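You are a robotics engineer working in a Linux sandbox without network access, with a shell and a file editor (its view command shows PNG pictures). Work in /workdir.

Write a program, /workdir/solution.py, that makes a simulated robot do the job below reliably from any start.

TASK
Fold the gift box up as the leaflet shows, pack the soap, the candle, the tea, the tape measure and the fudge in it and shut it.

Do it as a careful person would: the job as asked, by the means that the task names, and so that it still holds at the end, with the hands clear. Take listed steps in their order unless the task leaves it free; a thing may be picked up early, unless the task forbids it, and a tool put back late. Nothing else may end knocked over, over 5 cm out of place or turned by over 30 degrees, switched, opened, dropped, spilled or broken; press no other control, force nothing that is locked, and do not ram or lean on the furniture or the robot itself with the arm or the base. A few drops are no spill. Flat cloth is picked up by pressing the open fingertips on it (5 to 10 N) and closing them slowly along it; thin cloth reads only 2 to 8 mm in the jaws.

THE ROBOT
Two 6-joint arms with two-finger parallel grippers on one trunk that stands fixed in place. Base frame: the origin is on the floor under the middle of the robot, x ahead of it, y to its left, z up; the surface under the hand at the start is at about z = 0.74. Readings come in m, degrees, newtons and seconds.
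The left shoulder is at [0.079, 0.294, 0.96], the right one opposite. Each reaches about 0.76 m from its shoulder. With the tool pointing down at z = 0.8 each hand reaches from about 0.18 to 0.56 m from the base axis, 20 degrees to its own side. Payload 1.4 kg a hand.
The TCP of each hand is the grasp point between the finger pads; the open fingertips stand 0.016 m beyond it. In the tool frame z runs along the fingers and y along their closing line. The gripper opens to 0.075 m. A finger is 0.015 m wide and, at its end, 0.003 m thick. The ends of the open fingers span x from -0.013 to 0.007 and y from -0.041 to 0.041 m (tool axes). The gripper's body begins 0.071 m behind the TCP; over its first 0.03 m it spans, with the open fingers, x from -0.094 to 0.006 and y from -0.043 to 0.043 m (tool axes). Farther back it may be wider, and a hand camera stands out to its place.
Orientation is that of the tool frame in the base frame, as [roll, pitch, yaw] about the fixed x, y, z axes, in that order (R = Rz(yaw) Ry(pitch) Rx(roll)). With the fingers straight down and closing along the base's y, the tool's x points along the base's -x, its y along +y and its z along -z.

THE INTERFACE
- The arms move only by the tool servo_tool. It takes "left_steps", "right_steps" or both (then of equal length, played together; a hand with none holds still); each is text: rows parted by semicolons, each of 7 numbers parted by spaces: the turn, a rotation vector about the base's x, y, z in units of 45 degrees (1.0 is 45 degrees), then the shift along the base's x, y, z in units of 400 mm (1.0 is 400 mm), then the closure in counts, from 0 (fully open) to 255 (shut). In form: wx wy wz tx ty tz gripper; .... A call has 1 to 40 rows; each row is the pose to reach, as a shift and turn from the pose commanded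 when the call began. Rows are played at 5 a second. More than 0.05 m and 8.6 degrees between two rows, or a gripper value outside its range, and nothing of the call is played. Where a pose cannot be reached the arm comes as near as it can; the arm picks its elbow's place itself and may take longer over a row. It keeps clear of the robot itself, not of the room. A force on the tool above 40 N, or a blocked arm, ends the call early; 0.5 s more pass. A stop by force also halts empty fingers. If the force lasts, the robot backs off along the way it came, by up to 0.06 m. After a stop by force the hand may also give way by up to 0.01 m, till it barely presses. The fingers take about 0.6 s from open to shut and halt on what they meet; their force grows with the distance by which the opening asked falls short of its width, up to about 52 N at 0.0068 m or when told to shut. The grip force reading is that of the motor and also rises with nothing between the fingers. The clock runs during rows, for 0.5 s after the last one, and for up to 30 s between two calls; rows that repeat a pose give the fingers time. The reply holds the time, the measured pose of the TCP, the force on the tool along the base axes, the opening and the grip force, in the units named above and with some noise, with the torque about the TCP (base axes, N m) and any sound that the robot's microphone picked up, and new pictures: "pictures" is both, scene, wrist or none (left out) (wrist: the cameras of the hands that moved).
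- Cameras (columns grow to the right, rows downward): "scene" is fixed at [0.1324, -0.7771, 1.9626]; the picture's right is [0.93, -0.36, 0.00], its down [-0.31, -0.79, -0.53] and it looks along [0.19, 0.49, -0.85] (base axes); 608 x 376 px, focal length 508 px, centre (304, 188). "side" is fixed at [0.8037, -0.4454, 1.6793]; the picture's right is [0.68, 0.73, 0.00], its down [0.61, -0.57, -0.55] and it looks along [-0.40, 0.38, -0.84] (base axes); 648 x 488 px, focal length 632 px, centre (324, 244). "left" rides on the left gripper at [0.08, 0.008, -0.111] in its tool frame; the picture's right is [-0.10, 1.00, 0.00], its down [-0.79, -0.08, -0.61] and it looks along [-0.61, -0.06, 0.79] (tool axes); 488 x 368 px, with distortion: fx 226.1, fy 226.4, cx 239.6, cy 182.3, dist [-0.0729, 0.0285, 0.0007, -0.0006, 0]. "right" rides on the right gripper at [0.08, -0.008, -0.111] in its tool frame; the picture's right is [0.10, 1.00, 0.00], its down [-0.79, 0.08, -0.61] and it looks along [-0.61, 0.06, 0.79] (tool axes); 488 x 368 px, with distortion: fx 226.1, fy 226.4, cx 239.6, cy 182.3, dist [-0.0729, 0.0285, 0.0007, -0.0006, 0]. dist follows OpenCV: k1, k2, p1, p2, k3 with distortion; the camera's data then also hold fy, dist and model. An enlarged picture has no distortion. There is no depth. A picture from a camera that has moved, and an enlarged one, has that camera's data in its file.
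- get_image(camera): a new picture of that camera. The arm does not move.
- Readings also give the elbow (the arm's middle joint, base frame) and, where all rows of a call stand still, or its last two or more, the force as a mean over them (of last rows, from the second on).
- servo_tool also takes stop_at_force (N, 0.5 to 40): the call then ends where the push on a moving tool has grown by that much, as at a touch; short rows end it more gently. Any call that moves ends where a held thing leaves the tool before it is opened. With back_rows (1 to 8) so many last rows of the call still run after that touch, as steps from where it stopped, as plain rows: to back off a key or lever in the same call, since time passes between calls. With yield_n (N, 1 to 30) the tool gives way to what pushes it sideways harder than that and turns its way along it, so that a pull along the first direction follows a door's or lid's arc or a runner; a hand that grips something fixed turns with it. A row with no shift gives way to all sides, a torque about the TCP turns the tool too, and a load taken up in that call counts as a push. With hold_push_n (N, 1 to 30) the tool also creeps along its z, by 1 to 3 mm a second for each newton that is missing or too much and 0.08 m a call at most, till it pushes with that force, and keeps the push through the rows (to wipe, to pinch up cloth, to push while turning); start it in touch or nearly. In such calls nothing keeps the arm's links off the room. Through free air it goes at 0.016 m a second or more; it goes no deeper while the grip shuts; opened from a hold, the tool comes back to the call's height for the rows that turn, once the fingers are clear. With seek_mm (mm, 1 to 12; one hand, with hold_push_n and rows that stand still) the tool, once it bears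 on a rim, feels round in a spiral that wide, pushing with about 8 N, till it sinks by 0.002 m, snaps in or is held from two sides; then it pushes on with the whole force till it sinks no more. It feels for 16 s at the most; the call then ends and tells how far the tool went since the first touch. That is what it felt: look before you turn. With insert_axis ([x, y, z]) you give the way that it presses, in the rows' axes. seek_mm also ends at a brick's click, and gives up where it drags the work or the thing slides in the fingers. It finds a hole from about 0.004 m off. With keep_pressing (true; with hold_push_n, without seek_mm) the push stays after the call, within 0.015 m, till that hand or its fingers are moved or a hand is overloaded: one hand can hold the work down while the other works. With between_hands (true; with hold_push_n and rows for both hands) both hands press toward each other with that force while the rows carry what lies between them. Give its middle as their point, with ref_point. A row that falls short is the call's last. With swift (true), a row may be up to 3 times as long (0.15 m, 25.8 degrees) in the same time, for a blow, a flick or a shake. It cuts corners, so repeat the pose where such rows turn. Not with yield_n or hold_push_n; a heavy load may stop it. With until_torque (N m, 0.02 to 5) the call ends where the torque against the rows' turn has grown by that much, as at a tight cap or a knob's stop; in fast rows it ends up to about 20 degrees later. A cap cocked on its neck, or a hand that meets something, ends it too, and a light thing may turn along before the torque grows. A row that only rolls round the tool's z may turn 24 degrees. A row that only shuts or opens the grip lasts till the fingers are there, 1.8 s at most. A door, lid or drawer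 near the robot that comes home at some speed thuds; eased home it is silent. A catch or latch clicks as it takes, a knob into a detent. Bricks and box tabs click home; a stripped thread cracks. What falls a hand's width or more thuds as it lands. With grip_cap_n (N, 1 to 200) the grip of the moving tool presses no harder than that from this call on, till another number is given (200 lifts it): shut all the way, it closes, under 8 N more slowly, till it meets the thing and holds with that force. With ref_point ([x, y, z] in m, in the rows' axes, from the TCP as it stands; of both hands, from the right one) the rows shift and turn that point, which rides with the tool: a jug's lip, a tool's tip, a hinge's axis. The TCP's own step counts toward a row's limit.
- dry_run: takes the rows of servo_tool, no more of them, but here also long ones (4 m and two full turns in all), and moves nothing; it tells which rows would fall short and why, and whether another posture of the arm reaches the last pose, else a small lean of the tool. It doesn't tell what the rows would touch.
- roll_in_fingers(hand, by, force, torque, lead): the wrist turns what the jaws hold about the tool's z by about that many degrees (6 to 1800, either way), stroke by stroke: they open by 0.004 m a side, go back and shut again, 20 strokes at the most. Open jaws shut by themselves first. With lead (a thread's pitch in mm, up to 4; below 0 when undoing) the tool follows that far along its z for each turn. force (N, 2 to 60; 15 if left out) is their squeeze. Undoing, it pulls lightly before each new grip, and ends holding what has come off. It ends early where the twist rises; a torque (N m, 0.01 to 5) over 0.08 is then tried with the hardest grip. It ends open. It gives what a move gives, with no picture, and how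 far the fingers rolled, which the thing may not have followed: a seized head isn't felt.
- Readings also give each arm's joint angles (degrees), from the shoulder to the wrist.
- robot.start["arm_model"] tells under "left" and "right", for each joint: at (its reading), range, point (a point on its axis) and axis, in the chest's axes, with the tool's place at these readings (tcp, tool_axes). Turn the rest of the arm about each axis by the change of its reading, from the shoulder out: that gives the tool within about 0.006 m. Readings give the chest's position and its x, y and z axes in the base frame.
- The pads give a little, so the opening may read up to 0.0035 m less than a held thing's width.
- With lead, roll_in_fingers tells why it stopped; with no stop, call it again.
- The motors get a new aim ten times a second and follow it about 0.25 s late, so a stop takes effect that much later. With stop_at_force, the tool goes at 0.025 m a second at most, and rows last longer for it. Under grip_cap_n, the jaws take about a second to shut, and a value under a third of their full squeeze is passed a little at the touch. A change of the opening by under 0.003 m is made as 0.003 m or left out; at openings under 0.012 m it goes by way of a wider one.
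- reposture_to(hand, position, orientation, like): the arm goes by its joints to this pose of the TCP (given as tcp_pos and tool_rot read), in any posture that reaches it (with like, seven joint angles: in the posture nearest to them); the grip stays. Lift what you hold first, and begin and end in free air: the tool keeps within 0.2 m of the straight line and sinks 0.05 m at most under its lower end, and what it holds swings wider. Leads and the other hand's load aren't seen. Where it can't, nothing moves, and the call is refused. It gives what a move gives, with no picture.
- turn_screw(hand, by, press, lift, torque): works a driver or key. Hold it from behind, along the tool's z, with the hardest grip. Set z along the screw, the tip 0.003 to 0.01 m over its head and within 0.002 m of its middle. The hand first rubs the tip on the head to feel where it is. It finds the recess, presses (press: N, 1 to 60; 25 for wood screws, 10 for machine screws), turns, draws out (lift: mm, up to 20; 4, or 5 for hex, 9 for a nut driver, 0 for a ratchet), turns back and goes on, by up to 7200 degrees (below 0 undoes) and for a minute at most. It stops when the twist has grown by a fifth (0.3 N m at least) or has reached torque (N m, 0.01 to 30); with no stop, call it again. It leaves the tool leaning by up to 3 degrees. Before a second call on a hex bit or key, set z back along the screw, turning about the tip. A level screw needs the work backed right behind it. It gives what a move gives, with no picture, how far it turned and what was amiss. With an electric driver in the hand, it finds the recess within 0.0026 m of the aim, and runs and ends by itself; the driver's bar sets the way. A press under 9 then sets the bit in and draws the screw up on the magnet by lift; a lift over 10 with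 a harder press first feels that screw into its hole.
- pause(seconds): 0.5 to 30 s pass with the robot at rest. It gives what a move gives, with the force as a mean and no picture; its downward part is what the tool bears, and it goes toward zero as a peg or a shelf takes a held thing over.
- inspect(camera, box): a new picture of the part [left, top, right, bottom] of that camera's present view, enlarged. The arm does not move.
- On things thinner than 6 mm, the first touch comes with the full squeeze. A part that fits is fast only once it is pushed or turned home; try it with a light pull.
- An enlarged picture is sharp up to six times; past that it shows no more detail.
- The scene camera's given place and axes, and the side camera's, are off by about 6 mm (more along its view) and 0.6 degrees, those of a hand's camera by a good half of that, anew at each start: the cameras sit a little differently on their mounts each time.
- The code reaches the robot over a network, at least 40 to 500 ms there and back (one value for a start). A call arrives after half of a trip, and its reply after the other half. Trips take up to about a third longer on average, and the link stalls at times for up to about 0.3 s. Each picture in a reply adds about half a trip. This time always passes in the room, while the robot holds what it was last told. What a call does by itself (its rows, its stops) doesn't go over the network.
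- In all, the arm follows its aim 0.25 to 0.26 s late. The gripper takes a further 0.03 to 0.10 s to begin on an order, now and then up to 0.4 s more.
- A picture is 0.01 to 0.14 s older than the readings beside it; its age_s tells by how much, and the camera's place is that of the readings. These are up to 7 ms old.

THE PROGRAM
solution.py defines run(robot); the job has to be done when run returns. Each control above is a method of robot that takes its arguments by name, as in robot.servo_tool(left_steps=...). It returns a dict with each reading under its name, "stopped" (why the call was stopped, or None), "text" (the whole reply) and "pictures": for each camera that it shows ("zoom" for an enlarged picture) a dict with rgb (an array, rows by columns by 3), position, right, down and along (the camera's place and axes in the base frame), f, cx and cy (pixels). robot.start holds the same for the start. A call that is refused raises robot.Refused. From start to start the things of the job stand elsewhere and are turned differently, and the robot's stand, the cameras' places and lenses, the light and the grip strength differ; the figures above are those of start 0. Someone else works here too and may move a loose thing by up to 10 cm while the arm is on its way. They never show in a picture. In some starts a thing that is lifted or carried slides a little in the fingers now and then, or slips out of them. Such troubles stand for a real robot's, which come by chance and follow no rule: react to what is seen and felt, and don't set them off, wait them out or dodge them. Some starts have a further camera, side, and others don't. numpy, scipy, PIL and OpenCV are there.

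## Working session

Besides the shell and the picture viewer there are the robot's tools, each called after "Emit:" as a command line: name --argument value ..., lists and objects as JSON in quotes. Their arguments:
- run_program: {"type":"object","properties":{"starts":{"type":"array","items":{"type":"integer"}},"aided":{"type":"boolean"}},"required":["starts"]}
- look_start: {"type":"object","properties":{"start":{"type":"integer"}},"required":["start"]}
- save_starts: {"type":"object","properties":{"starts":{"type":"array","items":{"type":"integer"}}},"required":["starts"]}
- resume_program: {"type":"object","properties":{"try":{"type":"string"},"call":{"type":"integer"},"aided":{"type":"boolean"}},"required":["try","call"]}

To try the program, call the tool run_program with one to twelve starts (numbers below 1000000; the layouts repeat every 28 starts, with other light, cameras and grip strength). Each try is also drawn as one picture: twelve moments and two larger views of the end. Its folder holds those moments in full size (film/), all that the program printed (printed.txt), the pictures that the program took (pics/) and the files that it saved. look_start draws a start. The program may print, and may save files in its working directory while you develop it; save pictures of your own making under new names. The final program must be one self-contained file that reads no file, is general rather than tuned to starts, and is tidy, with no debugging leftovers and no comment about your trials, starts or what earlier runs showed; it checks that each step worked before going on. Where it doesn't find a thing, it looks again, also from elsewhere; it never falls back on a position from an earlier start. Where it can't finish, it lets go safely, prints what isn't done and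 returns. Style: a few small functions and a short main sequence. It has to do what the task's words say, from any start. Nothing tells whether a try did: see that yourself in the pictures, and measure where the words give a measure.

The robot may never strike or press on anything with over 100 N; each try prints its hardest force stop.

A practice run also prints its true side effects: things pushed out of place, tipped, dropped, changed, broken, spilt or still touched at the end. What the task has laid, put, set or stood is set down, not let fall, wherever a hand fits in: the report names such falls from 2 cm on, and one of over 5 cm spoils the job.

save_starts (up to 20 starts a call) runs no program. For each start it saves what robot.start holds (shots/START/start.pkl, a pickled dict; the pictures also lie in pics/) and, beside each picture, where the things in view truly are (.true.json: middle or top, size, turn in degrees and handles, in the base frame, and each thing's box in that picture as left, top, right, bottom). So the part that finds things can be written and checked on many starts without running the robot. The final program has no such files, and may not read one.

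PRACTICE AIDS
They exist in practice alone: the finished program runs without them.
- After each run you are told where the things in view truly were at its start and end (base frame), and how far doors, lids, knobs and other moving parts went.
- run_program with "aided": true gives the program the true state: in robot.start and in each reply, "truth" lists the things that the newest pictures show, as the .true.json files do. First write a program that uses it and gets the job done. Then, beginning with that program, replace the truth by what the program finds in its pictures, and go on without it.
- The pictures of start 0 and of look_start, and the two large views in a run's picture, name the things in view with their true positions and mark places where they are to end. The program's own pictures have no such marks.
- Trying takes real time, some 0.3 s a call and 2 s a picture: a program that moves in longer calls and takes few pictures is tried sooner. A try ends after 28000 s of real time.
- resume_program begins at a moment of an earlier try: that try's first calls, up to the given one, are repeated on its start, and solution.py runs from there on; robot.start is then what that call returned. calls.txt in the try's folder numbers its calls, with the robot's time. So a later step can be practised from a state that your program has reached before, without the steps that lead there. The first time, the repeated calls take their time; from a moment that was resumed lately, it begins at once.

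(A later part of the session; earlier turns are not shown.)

```bash
cd /workdir; cat dev/plan.py dev/slide.py
```

```text
# ---------------------------------------------------------------- what is in the way

BODY = np.array([[[-.2, 0, .79], [.179, .435, .885]], [[-.2, .235, .8], [.122, .365, 1.06]], [[-.2, 0, .8], [.125, .06, 2]]])
SAFE = .085
TUCKED = np.radians([0, -10, 10, -20, 0, 0])


def hand_blocks(width):
    """The hand behind its fingertips, as blocks in their frame: slices of the wedge-shaped fingers, the body, the motor and the camera."""
    d, half = np.linspace(.021, .086, 6), max(.043, width / 2 + .033)
    wedge = np.stack([vec(-.003 - .9 * d, -width / 2 - .002 - .36 * d, -d), vec(.006, width / 2 + .002 + .36 * d, .013 - d)], 1)
    return np.r_[wedge, [[(-.095, -half, -.116), (.006, half, -.086)], [(-.076, -.031, -.215), (-.014, .031, -.116)], [(.06, -.024, -.155), (.108, .024, -.115)]]]


def hand_points(width):
    return np.array([corner for block in hand_blocks(width)[[1, 3, 6, 7, 8]] for corner in itertools.product(*block.T)])


def outside(P, block):
    return norm(np.maximum(np.maximum(block[0] - P, P - block[1]), 0))


def arm_points(arm, q, width, as_read=False):
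    """Balls that stand for the fingertips, the hand and the arm up to its elbow: centres and radii."""
    F = frames(arm.hand, q) if as_read else [arm.stand @ T for T in frames(arm.hand, q + arm.offset)]
    hand = apply(F[5] @ FLANGE @ TIP, np.vstack([[(0, width / 2, -.01), (0, -width / 2, -.01)], hand_points(width)]))
    links = [apply(F[4], [(0, 0, 0), (.05, 0, 0), (0, 0, .074)]), apply(F[2], [(.18, 0, .06), (.1, 0, .06), (0, 0, 0)])]
    return np.concatenate([hand] + links, -2), np.r_[np.zeros(hand.shape[-2]), .04, .038, .05, .045, .045, .05]


def off_leaflet(job, P):
    u, v, z = np.moveaxis(apply(inv(job.leaflet), P), -1, 0)
    return np.maximum(abs(u) - .22, .3 * z - v)


def off_things(job, P):
    """How far points lie from the things on the table, where they are low enough to meet them."""
    gap = np.ones(P.shape[:-1])
    for name, T in job.things.items():
        gap = np.minimum(gap, norm(P[..., :2] - T[:2, 3]) - THINGS[name].radius)
    return np.where(P[..., 2] < .026, gap, 1)


def off_body(arm, q):
    """How far the arm keeps from the robot's board, shoulders and pole."""
    P, r = arm_points(arm, q, WIDE, True)
    P[..., 1] = abs(P[..., 1])
    return np.min([(outside(P, block) - r).min(-1) for block in BODY], 0)


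def room(job, hand, q, width):
    """How far the arm keeps from the robot and the leaflet; below 0 too where it meets the table or a thing."""
    P, r = arm_points(job.arms[hand], q, width)
    gap = (off_leaflet(job, P) - .015 - r).min(-1)
    near = (P[..., 0] - r).min(-1) < BODY[0, 1, 0] + .06
    gap[near] = np.minimum(gap[near], off_body(job.arms[hand], q[near]))
    gap[gap <= 0] = -1
    return np.where(((P[..., 2] - r)[..., 2:].min(-1) < .002) | (off_things(job, P[..., 2:-6, :]).min(-1) < 0), -1, gap)


def between_arms(job, q):
    (A, ra), (B, rb) = (arm_points(job.arms[hand], q[hand], job.arms[hand].width) for hand in SIDE)
    return (norm(A[..., :, None, :] - B[..., None, :, :]) - ra[:, None] - rb).min((-1, -2))


def ease(job, hand, T, width=.03, force=0):
    """How freely the arm takes these poses and presses down there: the degrees left to its joints, or 2 mm of room for each."""
    q = job.arms[hand].solve(T)
    score = leeway(q)
    able = score > 0
    score[able] = np.minimum(score[able], room(job, hand, q[able], width) / .002 + 4)
    if force:
        give, strain = giving(hand, q[able], down(force))
        score[able] = np.min([score[able], leeway(q[able] + give) + 2, 60 * (1.1 - strain), off_body(job.arms[hand], q[able] + give) / .001], 0)
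    return score


def clear_of_box(T, width, points):
    P = apply(inv(T), points)
    return min(outside(P, block).min() for block in hand_blocks(width))


def travel(job, hand, T, width=None, height=SAFE):
    """Go by the joints to a pose in free air, high over the table on the way and tucked in if need be."""
    arm = job.arms[hand]
    start, end = arm.solve(arm.goal), arm.solve(T)
    width = arm.width if width is None else width
    routes = []
    for via in ([], [np.r_[(start[0] + end[0]) / 2, TUCKED[1:]]], [np.r_[start[0], TUCKED[1:]], np.r_[end[0], TUCKED[1:]]]):
        stops = [start] + via + [end]
        Q = np.vstack([start] + [np.linspace(a, b, 2 + int(abs(b - a).max() / .1))[1:] for a, b in zip(stops, stops[1:])])
        for _ in range(12):
            P, r = arm_points(arm, Q, WIDE)
            Q[(P[..., 2] - r).min(-1) < height, 1] -= .025
        other = job.arms[OTHER[hand]]
        over_table = np.minimum(job.ends[1] - P[..., 1] - r, P[..., 1] - r - job.ends[0]).min(-1) + .04
        gap = np.min([room(job, hand, Q, WIDE), between_arms(job, {hand: Q, other.hand: other.q}) - .02, over_table], 0)
        routes.append((min(gap.min(), gap[0], gap[-1], .03) - min(gap[0], gap[-1], .03) - .002 * len(via), Q))
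    Q = max(routes, key=lambda route: route[0])[1]
    arm.trim = FREE
    job.play(hand, [(P, width, FREE) for P in arm.place(Q)] + [(T, width, FREE)])


def out_of_sight(arm, eye):
    """The swing to its side at which the tucked arm hides the least of the table from a camera."""
    swings = SIDE[arm.hand] * np.radians(np.arange(60, 121, 15))
    P, r = arm_points(arm, vec(swings, *TUCKED[1:]), WIDE)
    rays = vec(*np.meshgrid(np.linspace(.25, .6, 8), np.linspace(-.3, .3, 13)), 0).reshape(-1, 1, 1, 3) - eye
    hidden = (norm(np.cross(rays, P - eye)) / norm(rays) < r + .02).any(-1).mean(0)
    return swings[np.argmin(hidden + .1 * abs(swings))]


def rest(job, hand):
    arm = job.arms[hand]
    if arm.push.any():
        back_off(job, hand)
    T = arm.place(np.r_[job.aside[hand], TUCKED[1:]])
    if apart(T, arm.goal)[0] > .01:
        travel(job, hand, T)


def back_off(job, hand, width=None, by=0.):
    """Let off any push, open the jaws so far, draw them back and lift them over the box."""
    arm = job.arms[hand]
    width = arm.width if width is None else np.clip(job.opening(hand) + .015, width, WIDE)
    easing = [(arm.goal, arm.width, arm.push * part) for part in (.6, .3, 0)] + [(arm.goal, width, FREE)]
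    out = arm.goal @ shift(z=-by)
    above = shift(z=max(0, .07 - out[2, 3] + width / 2 * abs(out[2, 1]))) @ out
    job.play(hand, easing + job.line(hand, out, above, step=.015, width=width), grip_cap_n=200)


def lift_hands(job):
    for hand, arm in job.arms.items():
        if arm.goal[2, 3] < .065:
            back_off(job, hand, 0)


@contextlib.contextmanager
def attempt(job, hand, turned=(), slid=.008):
    """Try a move on the box. If the robot is stopped in it, lift the hands clear. Then see what it did, and count it if it did nothing."""
    before, done = dict(job.angles), not turned
    try:
        yield
    except Trouble as trouble:
        log('trying again:', str(trouble)[:60])
        done = False
        lift_hands(job)
    look_at_box(job, hand, turned, slid)
    job.mishaps = 0 if done or any(job.angles[name] > before[name] + 2 for name in turned) else job.mishaps + 1


def upright(hand, p, yaw=None, lean=0., most=35, steady=False):
    """Fingers down on points p, leaning back toward the shoulder as far as the reach asks for; if steady, alike along a track."""
    d = p[..., :2] - SHOULDER[hand][:2]
    way = np.degrees(np.arctan2(d[..., 1], d[..., 0]))
    lean = np.clip((norm(d) - .43 + .5 * p[..., 2]) * 250, lean, most)
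    lean = lean.max(0) if steady else lean
    return pose(p) @ spin('z', way) @ spin('y', -lean) @ spin('z', 0 if yaw is None else yaw - way) @ DOWN


# ---------------------------------------------------------------- where to have the box for a step


class Way:
    """One way to do a step: a hand, its key poses for any box poses, and the box's points that need the table under them."""

    def __init__(self, hand, poses, width=.03, cost=0., rests=(BALANCE,), forces=(), **how):
        self.hand, self.width, self.cost, self.rests, self.forces = hand, width, cost, rests, forces
        self.poses = poses if callable(poses) else lambda B: B[..., None, :, :] @ poses
        self.__dict__.update(how)

    def score(self, job, B):
        able = np.flatnonzero(apply(B, self.rests)[..., 0].min(-1) > job.edge + .025)
        T = self.poses(B[able])
        for k in range(T.shape[1]):
            reached = leeway(job.arms[self.hand].solve(T[:, k])) > 0
            able, T = able[reached], T[reached]
        score = np.full(len(B), -99.)
        if len(able):
            eases = [ease(job, self.hand, P, self.width, force) for P, force in itertools.zip_longest(np.moveaxis(T, 1, 0), self.forces)]
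            score[able] = np.where(np.min(eases, 0) > 0, np.min(eases, 0).clip(max=20) - self.cost, -99)
        return score


def imagined(job, **angles):
    """The job as it will be when these creases are folded."""
    job = copy.copy(job)
    job.angles = {**job.angles, **angles}
    return job


def best(job, ways):
    if not ways:
        raise Trouble('no way to do the next step')
    scores = [way.score(job, job.box[None])[0] for way in ways]
    return ways[np.argmax(scores + RANDOM.uniform(0, 2 * job.mishaps, len(ways)) * np.greater(scores, 2))], max(scores)


def on_the_way(A, B, n=8, part=1):
    """Box poses from A to each of B, turning about the box's balance point."""
    t = np.linspace(0, part, n + 1)
    a, b = apply(A, BALANCE), apply(B, BALANCE)[..., None, :]
    p = a + t[:, None] * (b - a)
    return planar(p[..., 0], p[..., 1], heading(A) + t * wrap(heading(B) - heading(A))[..., None]) @ shift(y=-BALANCE[1])


def lies_well(job, B):
    P = apply(B, rim(job.angles, .06))
    return ((apply(B, BALANCE)[..., 0] > job.edge + .045) & (off_leaflet(job, P).min(-1) > .03)
            & (off_things(job, P * (1, 1, 0)).min(-1) > .015) & (P[..., 0].min(-1) > .08) & (P[..., 1].min(-1) > job.ends[0]) & (P[..., 1].max(-1) < job.ends[1]))


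def in_both_hands_reach(job, B):
    base, lid = apply(B, (0, 0, 0)), apply(B, (0, .227, 0))
    return (norm((base - SHOULDER[job.front])[..., :2]) < .61) & (norm((lid - SHOULDER[OTHER[job.front]])[..., :2]) < .63) & (lid[..., 0] > job.edge + .01)


def find_spot(job, steps):
    """The box pose near the present one that suits all these steps best, as do the poses round it, and how well."""
    x, y, turn = np.meshgrid(job.edge + np.arange(.04, .33, .018), np.arange(-.3, .31, .025), job.square + np.arange(-80, 81, 8))
    B = planar(x.ravel(), y.ravel(), turn.ravel()) @ shift(y=-BALANCE[1])
    grips = wall_grips(job)
    score = np.where(True if grips else in_both_hands_reach(job, B), np.full(len(B), 12.), -99)
    score[score > 0] -= 99 * ~lies_well(job, B[score > 0])
    for ways in steps + [grips] * bool(grips):
        top = np.full(len(B), -99.)
        for way in sorted(ways, key=lambda way: way.cost):
            left = (score > 0) & (top < np.minimum(score, 20 - way.cost))
            top[left] = np.maximum(top[left], way.score(job, B[left]))
        score = np.minimum(score, top)
    around = minimum_filter(score.clip(-3).reshape(x.shape), footprint=generate_binary_structure(3, 1)).ravel()
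    score = np.where(score > 0, (score + around) / 2, -99)
    far = norm(apply(B, BALANCE) - apply(job.box, BALANCE)) + abs(wrap(heading(B) - heading(job.box))) * .003
    top = np.argsort(20 * far - score)[:200]
    k = top[np.argmax((score - 20 * far)[top] - 50 * ~lies_well(job, on_the_way(job.box, B[top])[:, 3:]).all(-1))]
    return B[k], score[k]


# ---------------------------------------------------------------- sliding the box about

SLACK = .012
PRESS_POINTS = ([('base', x, y) for x in (-.04, 0, .04) for y in (-.045, 0, .045)]
                + [('LID', x, y) for x in (-.04, 0, .04) for y in (.03, .085, .13)]
                + [(name, x, .025) for name in ('FW', 'IW', 'LF') for x in (-.045, .045)])


def press_points(job):
    """Points of the box that lie flat on the table, in its frame."""
    frames = folded(job.angles)
    P = np.array([apply(frames[name], (x, y, CARD / 2)) for name, x, y in PRESS_POINTS if frames[name][2, 2] > .998])
    return P[off_things(job, apply(job.box, P)) > .01]


def plan_drag(job, path):
    """A point for each hand to press on, and how many poses of the path they can lead the box through."""
    points = press_points(job)
    P = apply(path, points)
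    raised = rim(job.angles)
    raised = raised[raised[:, 2] > .012]
    able, q = {}, {}
    for hand, arm in job.arms.items():
        T = upright(hand, P, most=40, steady=True)
        q[hand] = arm.solve(T)
        able[hand] = np.minimum(ease(job, hand, T, 0, 15), ease(job, hand, shift(z=.06) @ T, 0)) - 99 * (P[..., 0] < job.edge + .02)
        if len(raised):
            able[hand] -= 99 * np.array([[clear_of_box(tip, 0, apply(B, raised)) < .008 for tip in tips] for B, tips in zip(path, T)])
    gap = between_arms(job, {'left': q['left'][:, :, None], 'right': q['right'][:, None]})
    score = np.minimum(np.minimum(able['left'][:, :, None], able['right'][:, None]), (gap - .03) / .003)
    span = norm(points[:, None] - points)
    score = np.minimum.accumulate(score - 99 * (span < .15))
    n = (score > 1).sum(0)
    i, j = np.unravel_index(np.argmax(10 * n + .5 * np.where(score > 1, score, 10).min(0).clip(0, 10) + 12 * span.clip(0, .3)
                                      + RANDOM.uniform(0, 3 * job.mishaps, n.shape)), n.shape)
    return {'left': points[i], 'right': points[j]}, n[i, j]


def drag(job, tracks, force):
    """Press shut fingertips on something flat and lead them along their tracks: they grip it better than the table does."""
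    poses = {hand: upright(hand, P, most=40, steady=True) for hand, P in tracks.items()}
    for hand in sorted(poses, key=lambda hand: apart(job.arms[hand].goal, poses[hand][0])[0]):
        travel(job, hand, shift(z=.07) @ poses[hand][0], 0)
        job.move(hand, shift(z=.008) @ poses[hand][0], step=.02)
    paths = {}
    for hand, T in poses.items():
        way = np.gradient(tracks[hand], axis=0)
        pulls = np.c_[.47 * force * way / (norm(way)[:, None] + .0005), 0 * way]
        paths[hand] = ([(T[0], 0, push) for push in [FREE] + job.arms[hand].pressing(T[0], down(force))]
                       + [(P, 0, down(force) + pull) for P, pull in zip(T, pulls)] + [(T[-1], 0, down(force) + pulls[-1])] * 2
                       + [(T[-1], 0, down(force) * part) for part in (1, .6, .3, 0)]
                       + [(shift(z=z) @ T[-1], 0, FREE) for z in (.01, .03, .05, .07)])
    job.play_together(paths)


def wall_grips(job):
    """The ways to hold the box by a wall that stands."""
    ways, frames = [], folded(job.angles)
    for name in ('RS', 'LS', 'FW'):
        if job.angles[name] > 60 and (name != 'FW' or tilt(job, 'IW') > 170):
            card = rim(job.angles, .01, without=[name, 'WT', 'IW'])
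            for along, yaw, slant in itertools.product((-.05, 0, .05), (0, 180), (-15, 0, 15, 30)):
                T = frames[name] @ shift(along, .029, .0035 * (name == 'FW')) @ spin('x', 90) @ spin('z', yaw) @ spin('y', slant)
                if clear_of_box(T, .04, card) > .005:
                    ways += [Way(hand, np.array([T, shift(z=.05) @ T]), .04, abs(slant) * .05) for hand in SIDE]
    return ways


def lead_by_wall(job, way, spot):
    hand = way.hand
    T = way.poses(on_the_way(job.box, spot, 3 + int((apart(job.box, spot) / (.015, .05)).max())))
    rest(job, OTHER[hand])
    travel(job, hand, T[0, 1], way.width, height=.075)
    job.move(hand, T[0, 0], step=.015)
    job.play(hand, [(T[0, 0], 0, FREE)] * 5 + [(P, 0, FREE) for P in T[:, 0]] + [(T[-1, 0], 0, FREE)] * 2, grip_cap_n=200); note(job, 'led')
    job.box = spot
    back_off(job, hand, .03)


def slide_box(job, spot):
    """Slide the box toward the spot as far as one hold goes: by a wall if one stands, else pressed down by both hands."""
    path = on_the_way(job.box, spot, 10)
    scores = {way: np.minimum.accumulate(way.score(job, path)) for way in wall_grips(job)}
    way = max(scores, key=lambda way: (scores[way] > 1).sum() + .1 * scores[way].clip(0, 9).mean(), default=None)
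    if way and (n := (scores[way] > 1).sum()) > 2:
        log('lead %d/11 by' % n, way.hand, I_(way.poses(np.eye(4))[0, :3, 3] * 1000))
        with attempt(job, way.hand, slid=.012):
            lead_by_wall(job, way, path[n - 1])
        return
    points, n = plan_drag(job, path)
    log('drag %d/11 by' % n, *[I_(p[:2] * 1000) for p in points.values()])
    if n < 2:
        raise Trouble('no hold to slide the box by')
    for hand in SIDE:
        rest(job, hand)
    far = max(norm(apply(path[n - 1], p) - apply(path[0], p)) for p in points.values())
    path = on_the_way(job.box, path[n - 1], 3 + int(far / .008), 1 + SLACK / (far + .003))
    tracks = {hand: apply(path, p) for hand, p in points.items()}
    with attempt(job, 'left', slid=.02):
        try:
            drag(job, tracks, (16, 12, 9)[job.mishaps % 3])
        finally:
            job.box = path[np.argmin(sum(norm((P - job.arms[hand].tip()[:3, 3])[:, :2]) for hand, P in tracks.items()))]


def arrange(job, steps, later=list):
    """Have the box where these steps can be done, if possible the later ones too, and return the way for each."""
    spot = None
    for _ in range(10):
        ways, scores = zip(*(best(job, ways) for ways in steps()))
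        if min(scores) > (4 + 3 * min(job.mishaps, 2) if spot is None else 2):
            return ways
        if spot is None:
            spot, score = find_spot(job, steps() + later())
            if score < 4:
                spot, score = max((spot, score + 3), find_spot(job, steps()), key=lambda found: found[1])
            log('spot %s %.0f score %.1f (here %.1f)' % (spot[:2, 3].round(3), heading(spot), score, min(scores)))
            if score < min(scores) + 2 and min(scores) > 0:
                return ways
            if score < 0:
                break
        slide_box(job, spot)
    raise Trouble('found no place for the box that suits the next step')
```

```bash
cd /workdir; cat > tmp/lg.sh <<'E'
#!/bin/bash
# lg.sh RUN FROM_STAGE [width] [last n]
sed -n "/CHECKPOINT $2/,\$p" /workdir/runs/$1/out.txt | sed 's/ f [0-9]*//g; s/ w 0.0//g; s/look moved/LK/; s/inside/in/; s/ fits / /; s/\[\([0-9]*\) [0-9]*s[ 0-9.]*\]/\1/; s/  */ /g' | grep -v '^ File\|^trying' | awk '/ LK |^spot|^drag|^lead|CHECK|TROUBLE/{if (l!="") print l; l=""; print; next} {l=l " ;" $0} END {print l}' | cut -c1-${3:-260} | tail -${4:-1000}
E
for s in 1 6 8 9 10 7; do echo == $s; tmp/lg.sh 084_start$s sides 2000 9 | sed 's/ F [-0-9,]*//g' | cut -c1-480; done 2>&1
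```

```text
== 1
 ;351 pin at [(-0.03, 0.17, 0)]: [-2.825 0.042] FW=0.8 ;357 holds RFE flip 1 | l 94,-128,26 d -2,3,1 w 17.8 | r -29,173,5 d 1,3,2 w 60.1 ;358 top RFE=160.8 RS=90.4 | l 73,-52,26 d 1,-5,1 w 2.3 | r -29,173,5 d 1,3,2 w 60.1
362 LK -2,1,-0 337/11 err -1,1,-0.0 RFE=89.2(-90.8)! LBE=-10.5(+4.2) RS=86.6(-1.2)
spot [0.343 0.007] 156 score 12.0 (here -99.0)
lead 11/11 by left 89,-50,30
 ;367 led RS=85.4 | l 161,-64,30 d 1,-0,-1 w 2.1
370 LK -2,0,-1 321/4 err -4,1,-0.5 RFE=89.1(-4.0)
 ;371 pin at [(-0.03, 0.116, 0)]: [-21.177 -0.014]  ;378 holds LFE flip -1 LS=88.8 | l -89,-127,25 d 5,4,-0 w 2.5 | r -25,119,5 d 5,3,2 w 59.8 ; NOTE 379 left hand out of reach, approached as far as the arm can: row 30 (row 30: the arm would meet the other arm; short by 0.002 m and 3.0 degrees) ; NOTE 380 left hand out of reach, approached as far as the arm can: row 6 (row 6: the arm would meet the other arm; short by 0.01 m and 0.0 degrees)
TROUBLE a move fell short

== 6
CHECKPOINT sides 307
 ;307 pin at [(-0.03, 0.116, 0)]: [-20.373 -0.01 ]  ;313 holds RFE flip 1 LBE=-4.8 RFE=-13.2 RS=90.6 | l 96,-131,25 d 0,-0,-0 w 2.4 | r -28,116,4 d 2,-0,1 w 59.8 ; NOTE 314 left hand out of reach, approached as far as the arm can: row 22 (row 22: the arm would meet the other arm; short by 0.007 m and 9.0 degrees) ; NOTE 315 left hand out of reach, approached as far as the arm can: row 1 (row 1: the arm would meet the other arm; short by 0.007 m and 8.0 degrees)
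TROUBLE a move fell short

== 8
283 LK -0,3,-0 415/5 err -2,-0,-0.5 LFE=81.5(-1.7) LS=59.9(-1.2)
spot [ 0.319 -0.047] -148 score 4.4 (here 2.5)
 ;286 holds LFE flip 1 | l -42,-97,20 d 1,-1,-5 w 26.2 | r 1,163,4 d 1,-4,1 w 59.5 ;287 top BW=-1.4 LFE=129.0 LID=1.2 LS=56.8 | l -55,-51,16 d 18,-5,-9 w 10.6 | r 1,163,4 d 1,-4,1 w 59.5
291 LK 0,-0,-0 415/2 err -2,-1,-0.5 LFE=81.5(-1.8)
spot [ 0.319 -0.047] -148 score 4.3 (here 2.4)
 ;294 holds LFE flip 1 BW=-0.0 LID=0.1 | l -43,-97,19 d 0,-1,-6 w 29.4 | r 1,163,4 d 1,-4,1 w 59.5 ;295 top BW=-1.2 LFE=128.9 LID=1.0 LS=55.4 | l -55,-51,14 d 17,-5,-11 w 10.9 | r 1,163,4 d 1,-4,1 w 59.5
299 LK 0,0,0 417/4 err -2,-0,-0.4 LFE=81.5(-1.6) LS=59.0(-1.1)
TROUBLE the ear LFE does not stay in

== 9
spot [ 0.376 -0.034] -132 score 12.0 (here -99.0)
lead 11/11 by left -89,-50,30
 ;335 led BW=0.4 LS=84.1 | l 24,46,29 d 0,-2,-1 w 2.1
338 LK -0,-2,-0 439/16 err 3,-1,-0.1
 ;339 pin at [(0, 0.17, 0)]: [4.008 0.056]  ;345 holds LFE flip 1 LID=0.1 | l -40,-92,26 d 3,1,1 w 35.1 | r 1,170,7 d 1,0,4 w 59.4 ;346 top BW=-4.4 FW=1.0 LFE=159.5 LID=3.8 LS=88.2 | l -71,-41,21 d 1,5,-4 w 2.4 | r 1,170,7 d 1,-0,4 w 59.4
350 LK -2,2,0 341/1 err 1,0,-0.1 BW=-0.5(+1.0) LFE=91.4(-88.9)! LID=0.5(-1.0) LS=85.3(-0.6)
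 ;353 pin at [(-0.03, -0.116, 0)]: [-22.587 -0.016]  ;359 holds RBE flip 1 FW=-0.0 LFE=127.8 | l -26,-117,7 d 4,-1,4 w 59.7 | r 86,133,25 d -1,1,0 w 29.7 ; NOTE 360 right hand out of reach, approached as far as the arm can: row 20 (row 20: the arm would meet the other arm; short by 0.003 m and 4.0 degrees) ; NOTE 361 left hand out of reach, approached as far as the arm can: row 8 (row 8: the arm would meet the other arm; short by 0.004 m and 0.0 degrees)
TROUBLE a move fell short

== 10
 ;369 pin at [(-0.03, -0.17, 0)]: [-14.473 0.007]  ;375 holds LBE flip -1 FW=-1.9 IW=1.1 LS=89.5 | l -24,-167,5 d 6,3,2 w 59.8 | r -92,129,24 d 0,-3,-1 w 2.5 ;376 top FW=-0.7 LBE=142.7 LS=85.0 RBE=93.2 | l -24,-168,5 d 6,2,2 w 59.9 | r -55,56,26 d 20,11,1 w 6.8 ; unsure 206 78
385 LK 8,-3,-3 274/7 err -3,0,0.5
spot [ 0.479 -0.015] 124 score 6.3 (here -99.0)
lead 11/11 by right 87,50,30
 ;388 led LBE=81.5 RS=89.2 | r -18,-141,30 d -3,1,-0 w 2.2
391 LK -1,-2,-0 353/4 err -1,-2,0.3
 ;392 pin at [(0.03, -0.06, 0)]: [-23.671 -0.022]  ;398 holds LBE flip 1 FW=0.1 IW=0.4 RFE=79.3 RS=90.2 | l 31,-54,6 d 1,6,3 w 59.9 | r -43,96,22 d -0,1,-3 w 17.1 ; NOTE 399 right hand out of reach, approached as far as the arm can: row 2 (row 2: the arm would meet the other arm; short by 0.006 m and 3.0 degrees) ; NOTE 401 right hand out of reach, approached as far as the arm can: row 1 (row 1: the arm would meet the other arm; short by 0.006 m and 8.0 degrees)
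TROUBLE a move fell short

== 7
 ;484 pin at [(0, -0.17, 0)]: [4.024 0.058]  ;490 holds RBE flip 1 | l 43,97,22 d -0,4,-3 w 28.6 | r 0,-166,6 d 0,4,3 w 60.1 ;491 top FW=-2.4 RBE=161.7 RS=88.9 WT=2.3 | l 73,43,16 d -2,-2,-9 w 2.6 | r 0,-166,6 d 0,4,3 w 60.1 ; unsure 219 72
501 LK 0,-1,0 234/2 err 0,-2,0.3
spot [ 0.349 -0.028] -32 score 12.0 (here -99.0)
lead 11/11 by right 89,50,30
 ;505 led FW=0.1 RBE=92.8 RS=84.6 | r 99,-12,29 d -2,1,-1 w 2.1
508 LK -4,-1,0 343/21 err -3,-1,0.7 RFE=91.2(-3.5) LFE=89.2(-5.5)
 ;508 pin at [(0.03, -0.116, 0)]: [-22.287 -0.006]  ;514 holds LBE flip 1 IW=-0.1 WT=0.3 | l -96,133,24 d 2,3,-1 w 2.3 | r 30,-117,6 d -0,-1,3 w 59.8 ; NOTE 515 left hand out of reach, approached as far as the arm can: row 24 (row 24: the arm would meet the other arm; short by 0.003 m and 4.0 degrees) ; NOTE 515 the left forearm leant on something, up to 6 N ; NOTE 516 left hand out of reach, approached as far as the arm can: row 1 (row 1: the arm would meet the other arm; sh
TROUBLE a move fell short
```

```bash
cd /workdir; tmp/lg.sh 084_start2 ears 3000 | sed 's/| r [^;]*;/;/g' | sed -n '1,/CHECKPOINT front/p' | cut -c1-1500; echo; tmp/lg.sh 084_start12 ears 3000 | sed 's/| r [^;]*;/;/g' | cut -c1-1300 | head -16
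```

```text
CHECKPOINT ears 434
spot [0.445 0.007] 156 score 12.0 (here -99.0)
lead 11/11 by left 88,50,30
 ;437 led RS=85.8 | l 82,97,29 d 0,0,-1 F -1,-1,-1 w 2.1
440 LK 1,3,-0 348/2 err -1,1,0.3 RBE=91.9(+4.1) RFE=89.1(-3.7) LFE=91.3(-3.6)
 ;444 pressed IW in 12 to 41 lean 30 | l -2,-165,4 d -2,1,3 F 0,0,26 w 74.9 ;445 closed | l -2,-163,4 d -2,3,3 F 2,-2,27 w 67.5 ;446 top IW=24.3 LFE=83.8 LS=86.7 WT=13.2 | l -4,-165,23 d -4,-9,3 F 1,-6,20 w 50.8
450 LK -4,3,2 264/3 err -0,1,0.2 IW=3.9(+1.1) LFE=87.2(-0.9)
 ;451 pin at [(0, 0.025, 0)]: [-3.22 0.028]  ;457 lifted FW=86.7 IW=14.0 LS=85.0 WT=7.2 ;458 let go FW=43.4 IW=9.4 WT=2.5 ;460 rolled FW=91.1 IW=24.3 LFE=99.4 RFE=101.2 WT=63.8 | l 2,-80,46 d 2,13,-11 F -1,-0,4 w 65.9 ;461 rolling IW=34.4 RFE=98.7 | l 2,-81,40 d 2,14,-10 F -2,2,7 w 66.1 ;462 rolling FW=87.0 IW=39.7 LFE=89.4 RFE=89.4 RS=89.6 WT=89.7 | l 2,-89,26 d 2,2,-18 F -2,2,4 w 58.1 ;463 rolling FW=88.4 IW=49.1 WT=96.7 | l 4,-89,21 d 4,-5,-19 F -3,2,3 w 44.8 ;464 rolling IW=52.6 | l 7,-84,17 d 7,-3,-17 F 0,2,4 w 33.9 ;465 rolling IW=55.2 | l 9,-80,13 d 9,1,-15 F 1,1,2 w 30.4 ;466 rolling IW=61.9 | l 9,-82,11 d 9,-0,-13 F 3,-1,2 w 24.9 ;467 rolling IW=63.0 | l 9,-82,11 d 9,2,-10 F -2,-1,5 w 24.2 ;468 rolling FW=90.0 IW=109.7 RS=88.6 WT=70.4 | l 9,-90,13 d 9,-2,-7 F 3,-4,-1 w 8.6 ;469 rolling IW=106.0 WT=74.3 | l 10,-89,6 d 10,-2,-11 F -2,-4,11 w 9.3 ;470 rolling IW=104.8 WT=75.5 | l 9,-89,6 d 9,-2,-7 F 1,-3,14 w 9.3 ;471 rolling IW=103.9 WT=76.4 | l 9,-89,6 d 9,-1,-3 F -1,-3,25 w 9.3 | r 2,24,7 d 2,-1,4 F -0,2,21
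475 LK -1,0,-0 216/3 err -2,1,0.2 IW=89.5(+3.0)! FW=89.6(+3.0) RBE=91.8(+4.8) LS=88.6(-0.0)
 ; NOTE 481 heard: click, click ;481 seated IW=88.8 WT=90.3 | l 5,-90,53 d 5,-3,1 F 0,0,29
484 LK 1,0,0 274/1 err -0,1,0.2 IW=89.6(+2.9) RBE=91.8(+4.2)
CHECKPOINT front 484

CHECKPOINT ears 492
 ;497 pressed IW in 12 to 41 lean 30 | l 1,-164,3 d 1,2,2 F 0,-0,28 w 75.0 ;498 closed | l 0,-162,3 d 0,4,2 F -0,0,27 w 66.5 ;499 top IW=24.7 WT=14.8 | l -1,-163,22 d -1,-6,2 F -0,-4,23 w 52.9
503 LK -3,5,1 351/3 err -2,0,0.2 IW=4.2(+1.4) LBE=93.4(+3.8)
 ;504 pin at [(0, 0.025, 0)]: [-5.531 0.028]  ;511 lifted FW=88.1 IW=13.6 WT=7.9 ;512 let go FW=44.2 IW=9.1 WT=3.3 ;514 rolled FW=90.7 IW=21.4 LFE=94.6 RFE=95.2 WT=68.3 | l 5,-83,45 d 5,10,-12 F -3,0,3 w 65.6 ;515 rolling FW=86.6 LFE=89.9 RFE=90.1 RS=88.6 WT=86.0 | l 5,-87,36 d 5,7,-14 F -2,2,4 w 65.8 ;516 rolling FW=87.7 IW=25.8 RS=89.9 WT=96.6 | l 5,-89,29 d 5,3,-15 F -2,2,5 w 57.6 ;517 rolling IW=39.2 | l 7,-87,26 d 7,-3,-14 F -3,2,3 w 44.0 ;518 rolling IW=42.9 WT=97.3 | l 8,-83,25 d 8,-3,-10 F -3,1,3 w 35.5 ;519 rolling FW=88.4 IW=47.5 | l 8,-81,22 d 8,-0,-6 F -2,-1,5 w 30.1 ;520 rolling IW=54.7 | l 8,-83,21 d 8,-1,-3 F -1,-2,4 w 26.0 ; NOTE 521 stopped in row 5 (left hand): the held thing left the tool; the commanded pose is now the measured one [-0.7, -0.2, 4.1] [-1.0, -0.3, 5.2] ;521 rolling IW=62.8 WT=96.4 | l 9,-85,20 d 0,0,0 F 0,1,4 w 20.9 ;522 rolling IW=69.0 WT=92.1 | l 8,-86,20 d 8,2,0 F 3,-5,4 w 19.4 | r 1,21,9 d 1,-4,6 F 3,4,22
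526 LK -2,-9,-0 220/26 err -3,-8,-0.2 BOXWRONG IW=46.5(-37.1)! FW=50.3(+23.9)! RS=86.4(-0.6)
 ;527 pin at [(0, 0.025, 0)]: [0.808 0.038] IW=36.6 RFE=89.2 ;532 rolled WT=56.4 | l 4,-120,55 d 4,1,-2 F -1,-0,0 w 59.7 ;533 rolling FW=63.2 IW=45.6 LFE=96.3 RFE=100.5 RS=90.1 WT=71.4 | l 1,-97,38 d 1,4,4 F -0,-2,6 w 47.9 ; NOTE 534 stopped in row 5 (left hand): the held thing left the tool; the commanded pose is now the measured one [0.2, 0.2, 1.1] [0.4, -1.6, 6.7] ;534 rolling FW=67.1 IW=56.7 LFE=99.4 RFE=103.3 RS=91.4 WT=61.9 | l 1,-91,41 d 0,0,0 F -0,-0,1 w 39.3 ;535 rolling FW=71.2 IW=58.0 LFE=102.7 RFE=105.2 WT=60.4 | l -0,-88,44 d -0,-7,2 F -1,-6,6 w 38.1 ;536 rolling FW=73.7 IW=66.9 LFE=103.6 WT=51.9 | l 0,-88,46 d 0,-8,12 F -1,-4,13 w 38.1 ;537 rolling FW=75.4 IW=69.2 LFE=104.4 WT=49.5 | l 0,-87,46 d 0,-6,19 F 0,-4,13 w 38.1 ;538 rolling FW=77.2 IW=70.9 LFE=94.0 WT=47.7 | l 0,-86,46 d 0,-4,22 F 2,-5,14 w 38.1 ;539 rolling FW=78.1 LFE=91.4 | l 0,-84,45 d 0,-1,24 F 5,-2,20 w 38.1 ;540 rolling FW=85.8 IW=114.5 RFE=105.9 WT=3.8 | l 0,-84,46 d 0,4,26 F 3,-5,13 w 30.4 | r 4,25,9 d 4,-0,6 F -0,4,24
544 LK -3,-3,0 269/3 err -3,-2,0.1 IW=46.4(+0.2) FW=50.3(-2.0) RFE=89.5(-1.6) LFE=88.1(+1.9) RS=86.4(-1.1)
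 ;545 pin at [(0, 0.025, 0)]: [-0.994 0.034] IW=61.5 ;550 rolled WT=31.3 | l 5,-122,56 d 5,2,-1 F -0,0,0 w 59.2 ;551 rolling FW=63.5 IW=76.1 LFE=95.2 LS=89.9 RFE=98.8 WT=44.1 | l 2,-97,38 d 2,5,5 F -0,-1,4 w 47.4 ;552 rolling FW=68.4 IW=80.7 LFE=98.9 LS=91.4 RFE=102.9 WT=40.4 | l 1,-90,40 d 1,4,2 F -1,-4,1 w 37.1 ;553 rolling FW=80.5 IW=91.5 LFE=102.7 WT=29.3 | l 1,-81,40 d 1,0,-2 F -1,-3,4 w 37.1 ;554 rolling FW=82.0 IW=98.8 WT=22.4 | l 1,-80,42 d 1,0,7 F -1,-0,10 w 35.4 ;555 rolling FW=83.0 IW=99.9 WT=21.4 | l 2,-80,41 d 2,1,13 F 0,-3,11 w 35.2 ;556 rolling FW=85.1 IW=105.7 WT=15.9 | l 1,-80,42 d 1,2,17 F 2,-3,12 w 34.5 ;557 rolling | l 1,-78,40 d 1,5,19 F 6,-1,17 w 34.3 ;558 rolling FW=88.9 IW=120.2 WT=1.9 | l 2,-79,39 d 2,9,20 F 1,-4,11 w 31.6 | r 3,24,9 d 3,-1,6 F -0,4,26
562 LK 0,-1,-0 251/3 err -3,-1,0.0 IW=46.4(+0.6) FW=50.6(-2.6) LFE=88.9(+0.9) RFE=88.5(-0.7) RBE=90.3(+3.4) LS=87.7(+1.9)
 ;563 pin at [(0, 0.025, 0)]: [-1.232 0.033] IW=68.2 ;568 rolled WT=24.5 | l 6,-123,55 d 6,1,-1 F 0,0,0 w 60.2 ;569 rolling FW=64.4 IW=84.1 LFE=95.6 LS=90.6 RFE=98.4 WT=37.0 | l 2,-97,37 d 2,6,4 F 0,-1,7 w 45.6 ;570 rolling FW=70.6 IW=86.0 LFE=98.6 RFE=102.7 WT=34.8 | l 1,-87,39 d 1,8,1 F -3,-4,1 w 37.7 ;571 rolling FW=78.0 IW=86.8 LFE=102.4 LS=92.0 WT=33.8 | l 1,-81,41 d 1,-0,-1 F -2,-3,6 w 37.1 ;572 rolling FW=80.3 IW=99.5 WT=21.3 | l 1,-81,44 d 1,-1,9 F -1,-1,12 w 35.0 ;573 rolling FW=82.1 IW=106.7 WT=14.1 | l 2,-80,43 d 2,1,15 F -0,-4,12 w 34.0 ;574 rolling FW=83.5 IW=108.6 WT=12.3 | l 1,-80,43 d 1,1,19 F 1,-4,12 w 33.8 ;575 rolling | l 1,-78,41 d 1,5,20 F 3,-1,18 w 33.8 ;576 rolling FW=87.4 IW=122.7 WT=-2.1 | l 2,-79,41 d 2,9,22 F 1,-5,12 w 31.3 | r 4,26,8 d 4,1,5 F -0,4,26
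580 LK 0,1,0 231/18 err -4,-1,0.1 IW=47.0(-11.2)! FW=50.6(-0.9) LFE=89.7(+0.0) RFE=88.5(-0.7) RBE=90.2(+4.1) LS=87.7(+1.6)
TROUBLE the inner wall does not click in
```

```bash
cd /workdir; tmp/lg.sh 084_start2 front 3000 | sed -n '1,/CHECKPOINT wings/p' | grep -v pressed | cut -c1-130; tmp/lg.sh 084_start2 wings 4000 | cut -c1-3000
```

```text
CHECKPOINT front 484
499 LK 1,-6,-1 298/5 err -1,-1,-0.0 LLW=15.6(+3.2) RBE=91.7(+3.7)
513 LK 7,-2,-1 269/4 err -1,-1,0.0 LLW=35.3(+0.3) RBE=91.6(+4.0)
527 LK 0,-0,-0 286/6 err -1,-1,0.0 LLW=62.6(-1.5) RBE=91.6(+3.6)
541 LK 3,-0,-0 263/3 err 0,-1,-0.1 LLW=90.1(-1.1) RBE=91.6(+3.3)
spot [ 0.628 -0.159] 132 score 12.0 (here -99.0)
lead 11/11 by right 88,50,30
 ;544 led IW=88.8 | r -140,87,30 d 3,-1,-1 F 3,2,1 w 2.1
547 LK 4,1,0 356/5 err -1,1,-0.1 IW=89.6(+3.2)!
564 LK 4,-3,0 351/6 err -1,-2,-0.2 RLW=16.1(-1.6)
578 LK -1,0,0 348/9 err -3,-1,-0.3 RLW=38.6(-2.2)
592 LK -0,2,0 296/49 err -3,1,-0.1 RLW=62.2(+87.6)! LF=0.3(-7.7)! LLW=89.9(+4.5)
603 LK 1,-2,-0 390/7 err -2,-1,-0.4 RLW=91.1(-1.7)
614 LK 1,-0,-0 341/7 err -1,-1,-0.5 LF=16.4(-2.1)
628 LK -2,-0,0 380/8 err -3,-2,-0.3 LF=38.1(-4.0)
639 LK 0,0,0 399/7 err -3,-2,-0.2 LF=63.4(-3.7)
spot [ 0.553 -0.143] 156 score 12.0 (here 2.9)
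lead 11/11 by right 88,50,30
 ;642 led | r 119,132,28 d 2,5,-3 F 0,-1,-1 w 2.1
645 LK 4,5,-0 353/5 err -2,1,0.5
659 LK -1,-1,-0 381/7 err -2,-1,0.2 LF=91.2(-2.1) RBE=91.5(+4.0)
CHECKPOINT wings 659
CHECKPOINT wings 659
 ; sees 0.97 ;661 tape measure moved -1,1,-0 err -2,-0,-1 z 749 ;663 picked tape measure | r -35,438,8 d -3,2,-2 F 2,0,1 w 47.7 ;668 above | r 45,6,36 d -0,3,-1 F -2,-3,-2 w 47.7 ;669 down | r 49,8,12 d 4,5,2 F 1,1,4 w 47.7 ; sees 0.85 ;672 tape measure moved -2,-5,-2 err 0,1,-2 z 752
674 LK 0,1,0 439/7 err -2,0,0.5
 ;placed tape measure 49,7 178 slot (0.048, 0.003, 0, 0) True
spot [0.439 0.085] -164 score 12.0 (here -99.0)
lead 11/11 by right 88,50,30
 ;677 led | r 227,-69,28 d -3,3,-3 F 1,2,0 w 2.1
680 LK 3,5,-1 317/4 err 2,0,0.1
 ; sees 0.85 ;683 candle moved -3,-2,0 err 5,2,2 z 750 ;685 picked candle | l -95,-379,7 d 2,2,-1 F 1,-0,4 w 52.4 ;690 above | l 6,48,37 d -1,-1,1 F 2,-2,0 w 52.4 ;691 down | l 7,47,10 d -0,-1,-1 F 1,0,1 w 52.4 ; sees 0.93 ;694 candle moved 1,3,0 err 0,-1,1 z 753
696 LK -0,-0,-0 289/5 err 1,-0,0.0 FW=89.4(-3.1)
 ;placed candle 8,48 -150 slot (0.007, 0.051, 90, 0) True ; sees 0.95 ;699 fudge moved 4,0,-0 err -1,-1,-0 z 750 ;701 picked fudge | r 114,636,8 d 0,5,-3 F 2,-2,1 w 35.9 ;706 above | r 35,-51,38 d 1,0,-0 F -3,-2,-2 w 35.9 ;707 down | r 35,-49,14 d 1,2,2 F 1,-0,3 w 35.9 ; sees 0.87 ;710 fudge moved 2,-2,-1 err -1,1,-1 z 753
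712 LK -1,2,-0 368/1 err 0,2,-0.0
 ;placed fudge 35,-53 179 slot (0.036, -0.051, 0, -7) True ; sees 0.99 ;715 tea moved -1,-0,0 err 2,4,1 z 750 ;717 picked tea | l -94,-471,6 d 1,2,-3 F 1,-0,3 w 47.2 ;722 above | l -39,-44,40 d -0,1,4 F -2,1,-1 w 47.2 ;723 down | l -40,-44,12 d -1,1,3 F 0,-0,1 w 47.2 ; sees 0.98 ;726 tea moved 0,1,1 err -0,2,1 z 753
728 LK -1,-2,0 232/0 err -1,0,0.0
 ;placed tea -39,-42 1 slot (-0.04, -0.045, 0, -7) True ; sees 0.98 ;730 soap moved -1,-3,-1 err 1,1,-1 z 750 ;732 picked soap | l -196,-442,8 d -2,-1,-2 F 2,1,2 w 44.8 ;737 above | l -48,21,34 d 1,-1,-4 F 3,-1,-1 w 44.8 ;738 down | l -48,20,12 d 1,-2,-0 F 1,-1,3 w 44.8 ; sees 0.98 ;741 soap moved -2,-3,-0 err -2,-0,-0 z 753
743 LK 1,0,0 280/8 err 0,0,0.2 LBE=92.6(+4.7)
 ;placed soap -49,18 90 slot (-0.049, 0.02, 90, 7) True
CHECKPOINT pack 743
 ;lift (0, -30) 63 sweep (270, 15) ;747 holds wall IW=90.3 | l 1,-88,25 d 1,0,-2 F 1,-1,8 w 8.9 ;751 lifted LF=92.3 LID=14.2 | l 2,-88,25 d 2,0,-2 F 1,-1,9 w 8.9
757 LK 2,1,-1 295/5 err -0,-0,-0.2 FW=89.7(-3.3) LID=-1.6(+2.2) LLW=89.8(-3.6)
 ;760 swept 60 FW=90.5 LF=91.6 LID=11.4 LS=89.3 RS=89.3 | l 2,-91,24 d 2,-2,-3 F 1,-1,9 w 8.9 ;762 swept 90 | l 2,-91,24 d 2,-2,-3 F 0,0,8 w 8.9 ;764 swept 118 LID=23.9 | l 2,-91,24 d 2,-2,-3 F 3,-1,9 w 8.9 ;768 swept 140 FW=89.4 LID=49.8 WT=89.1 ;770 swept 160 LID=72.0 ;772 swept 170 LID=75.6 ;774 swept 181 | r 1,-30,81 d 1,3,29 F 4,2,15 ;776 pressed 6 | r -0,-30,82 d -0,4,30 F 6,3,20 ;777 pressed 12 IW=89.6 LF=85.9 LID=80.3 | r -1,-26,82 d -1,7,30 F 7,5,24 ;778 pressed 20 IW=88.6 WT=90.6 | r -1,-25,78 d -1,8,26 F 5,4,26 ;780 eased LF=88.3 LID=76.4 ;781 up LID=69.6
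CHECKPOINT shut 782
```

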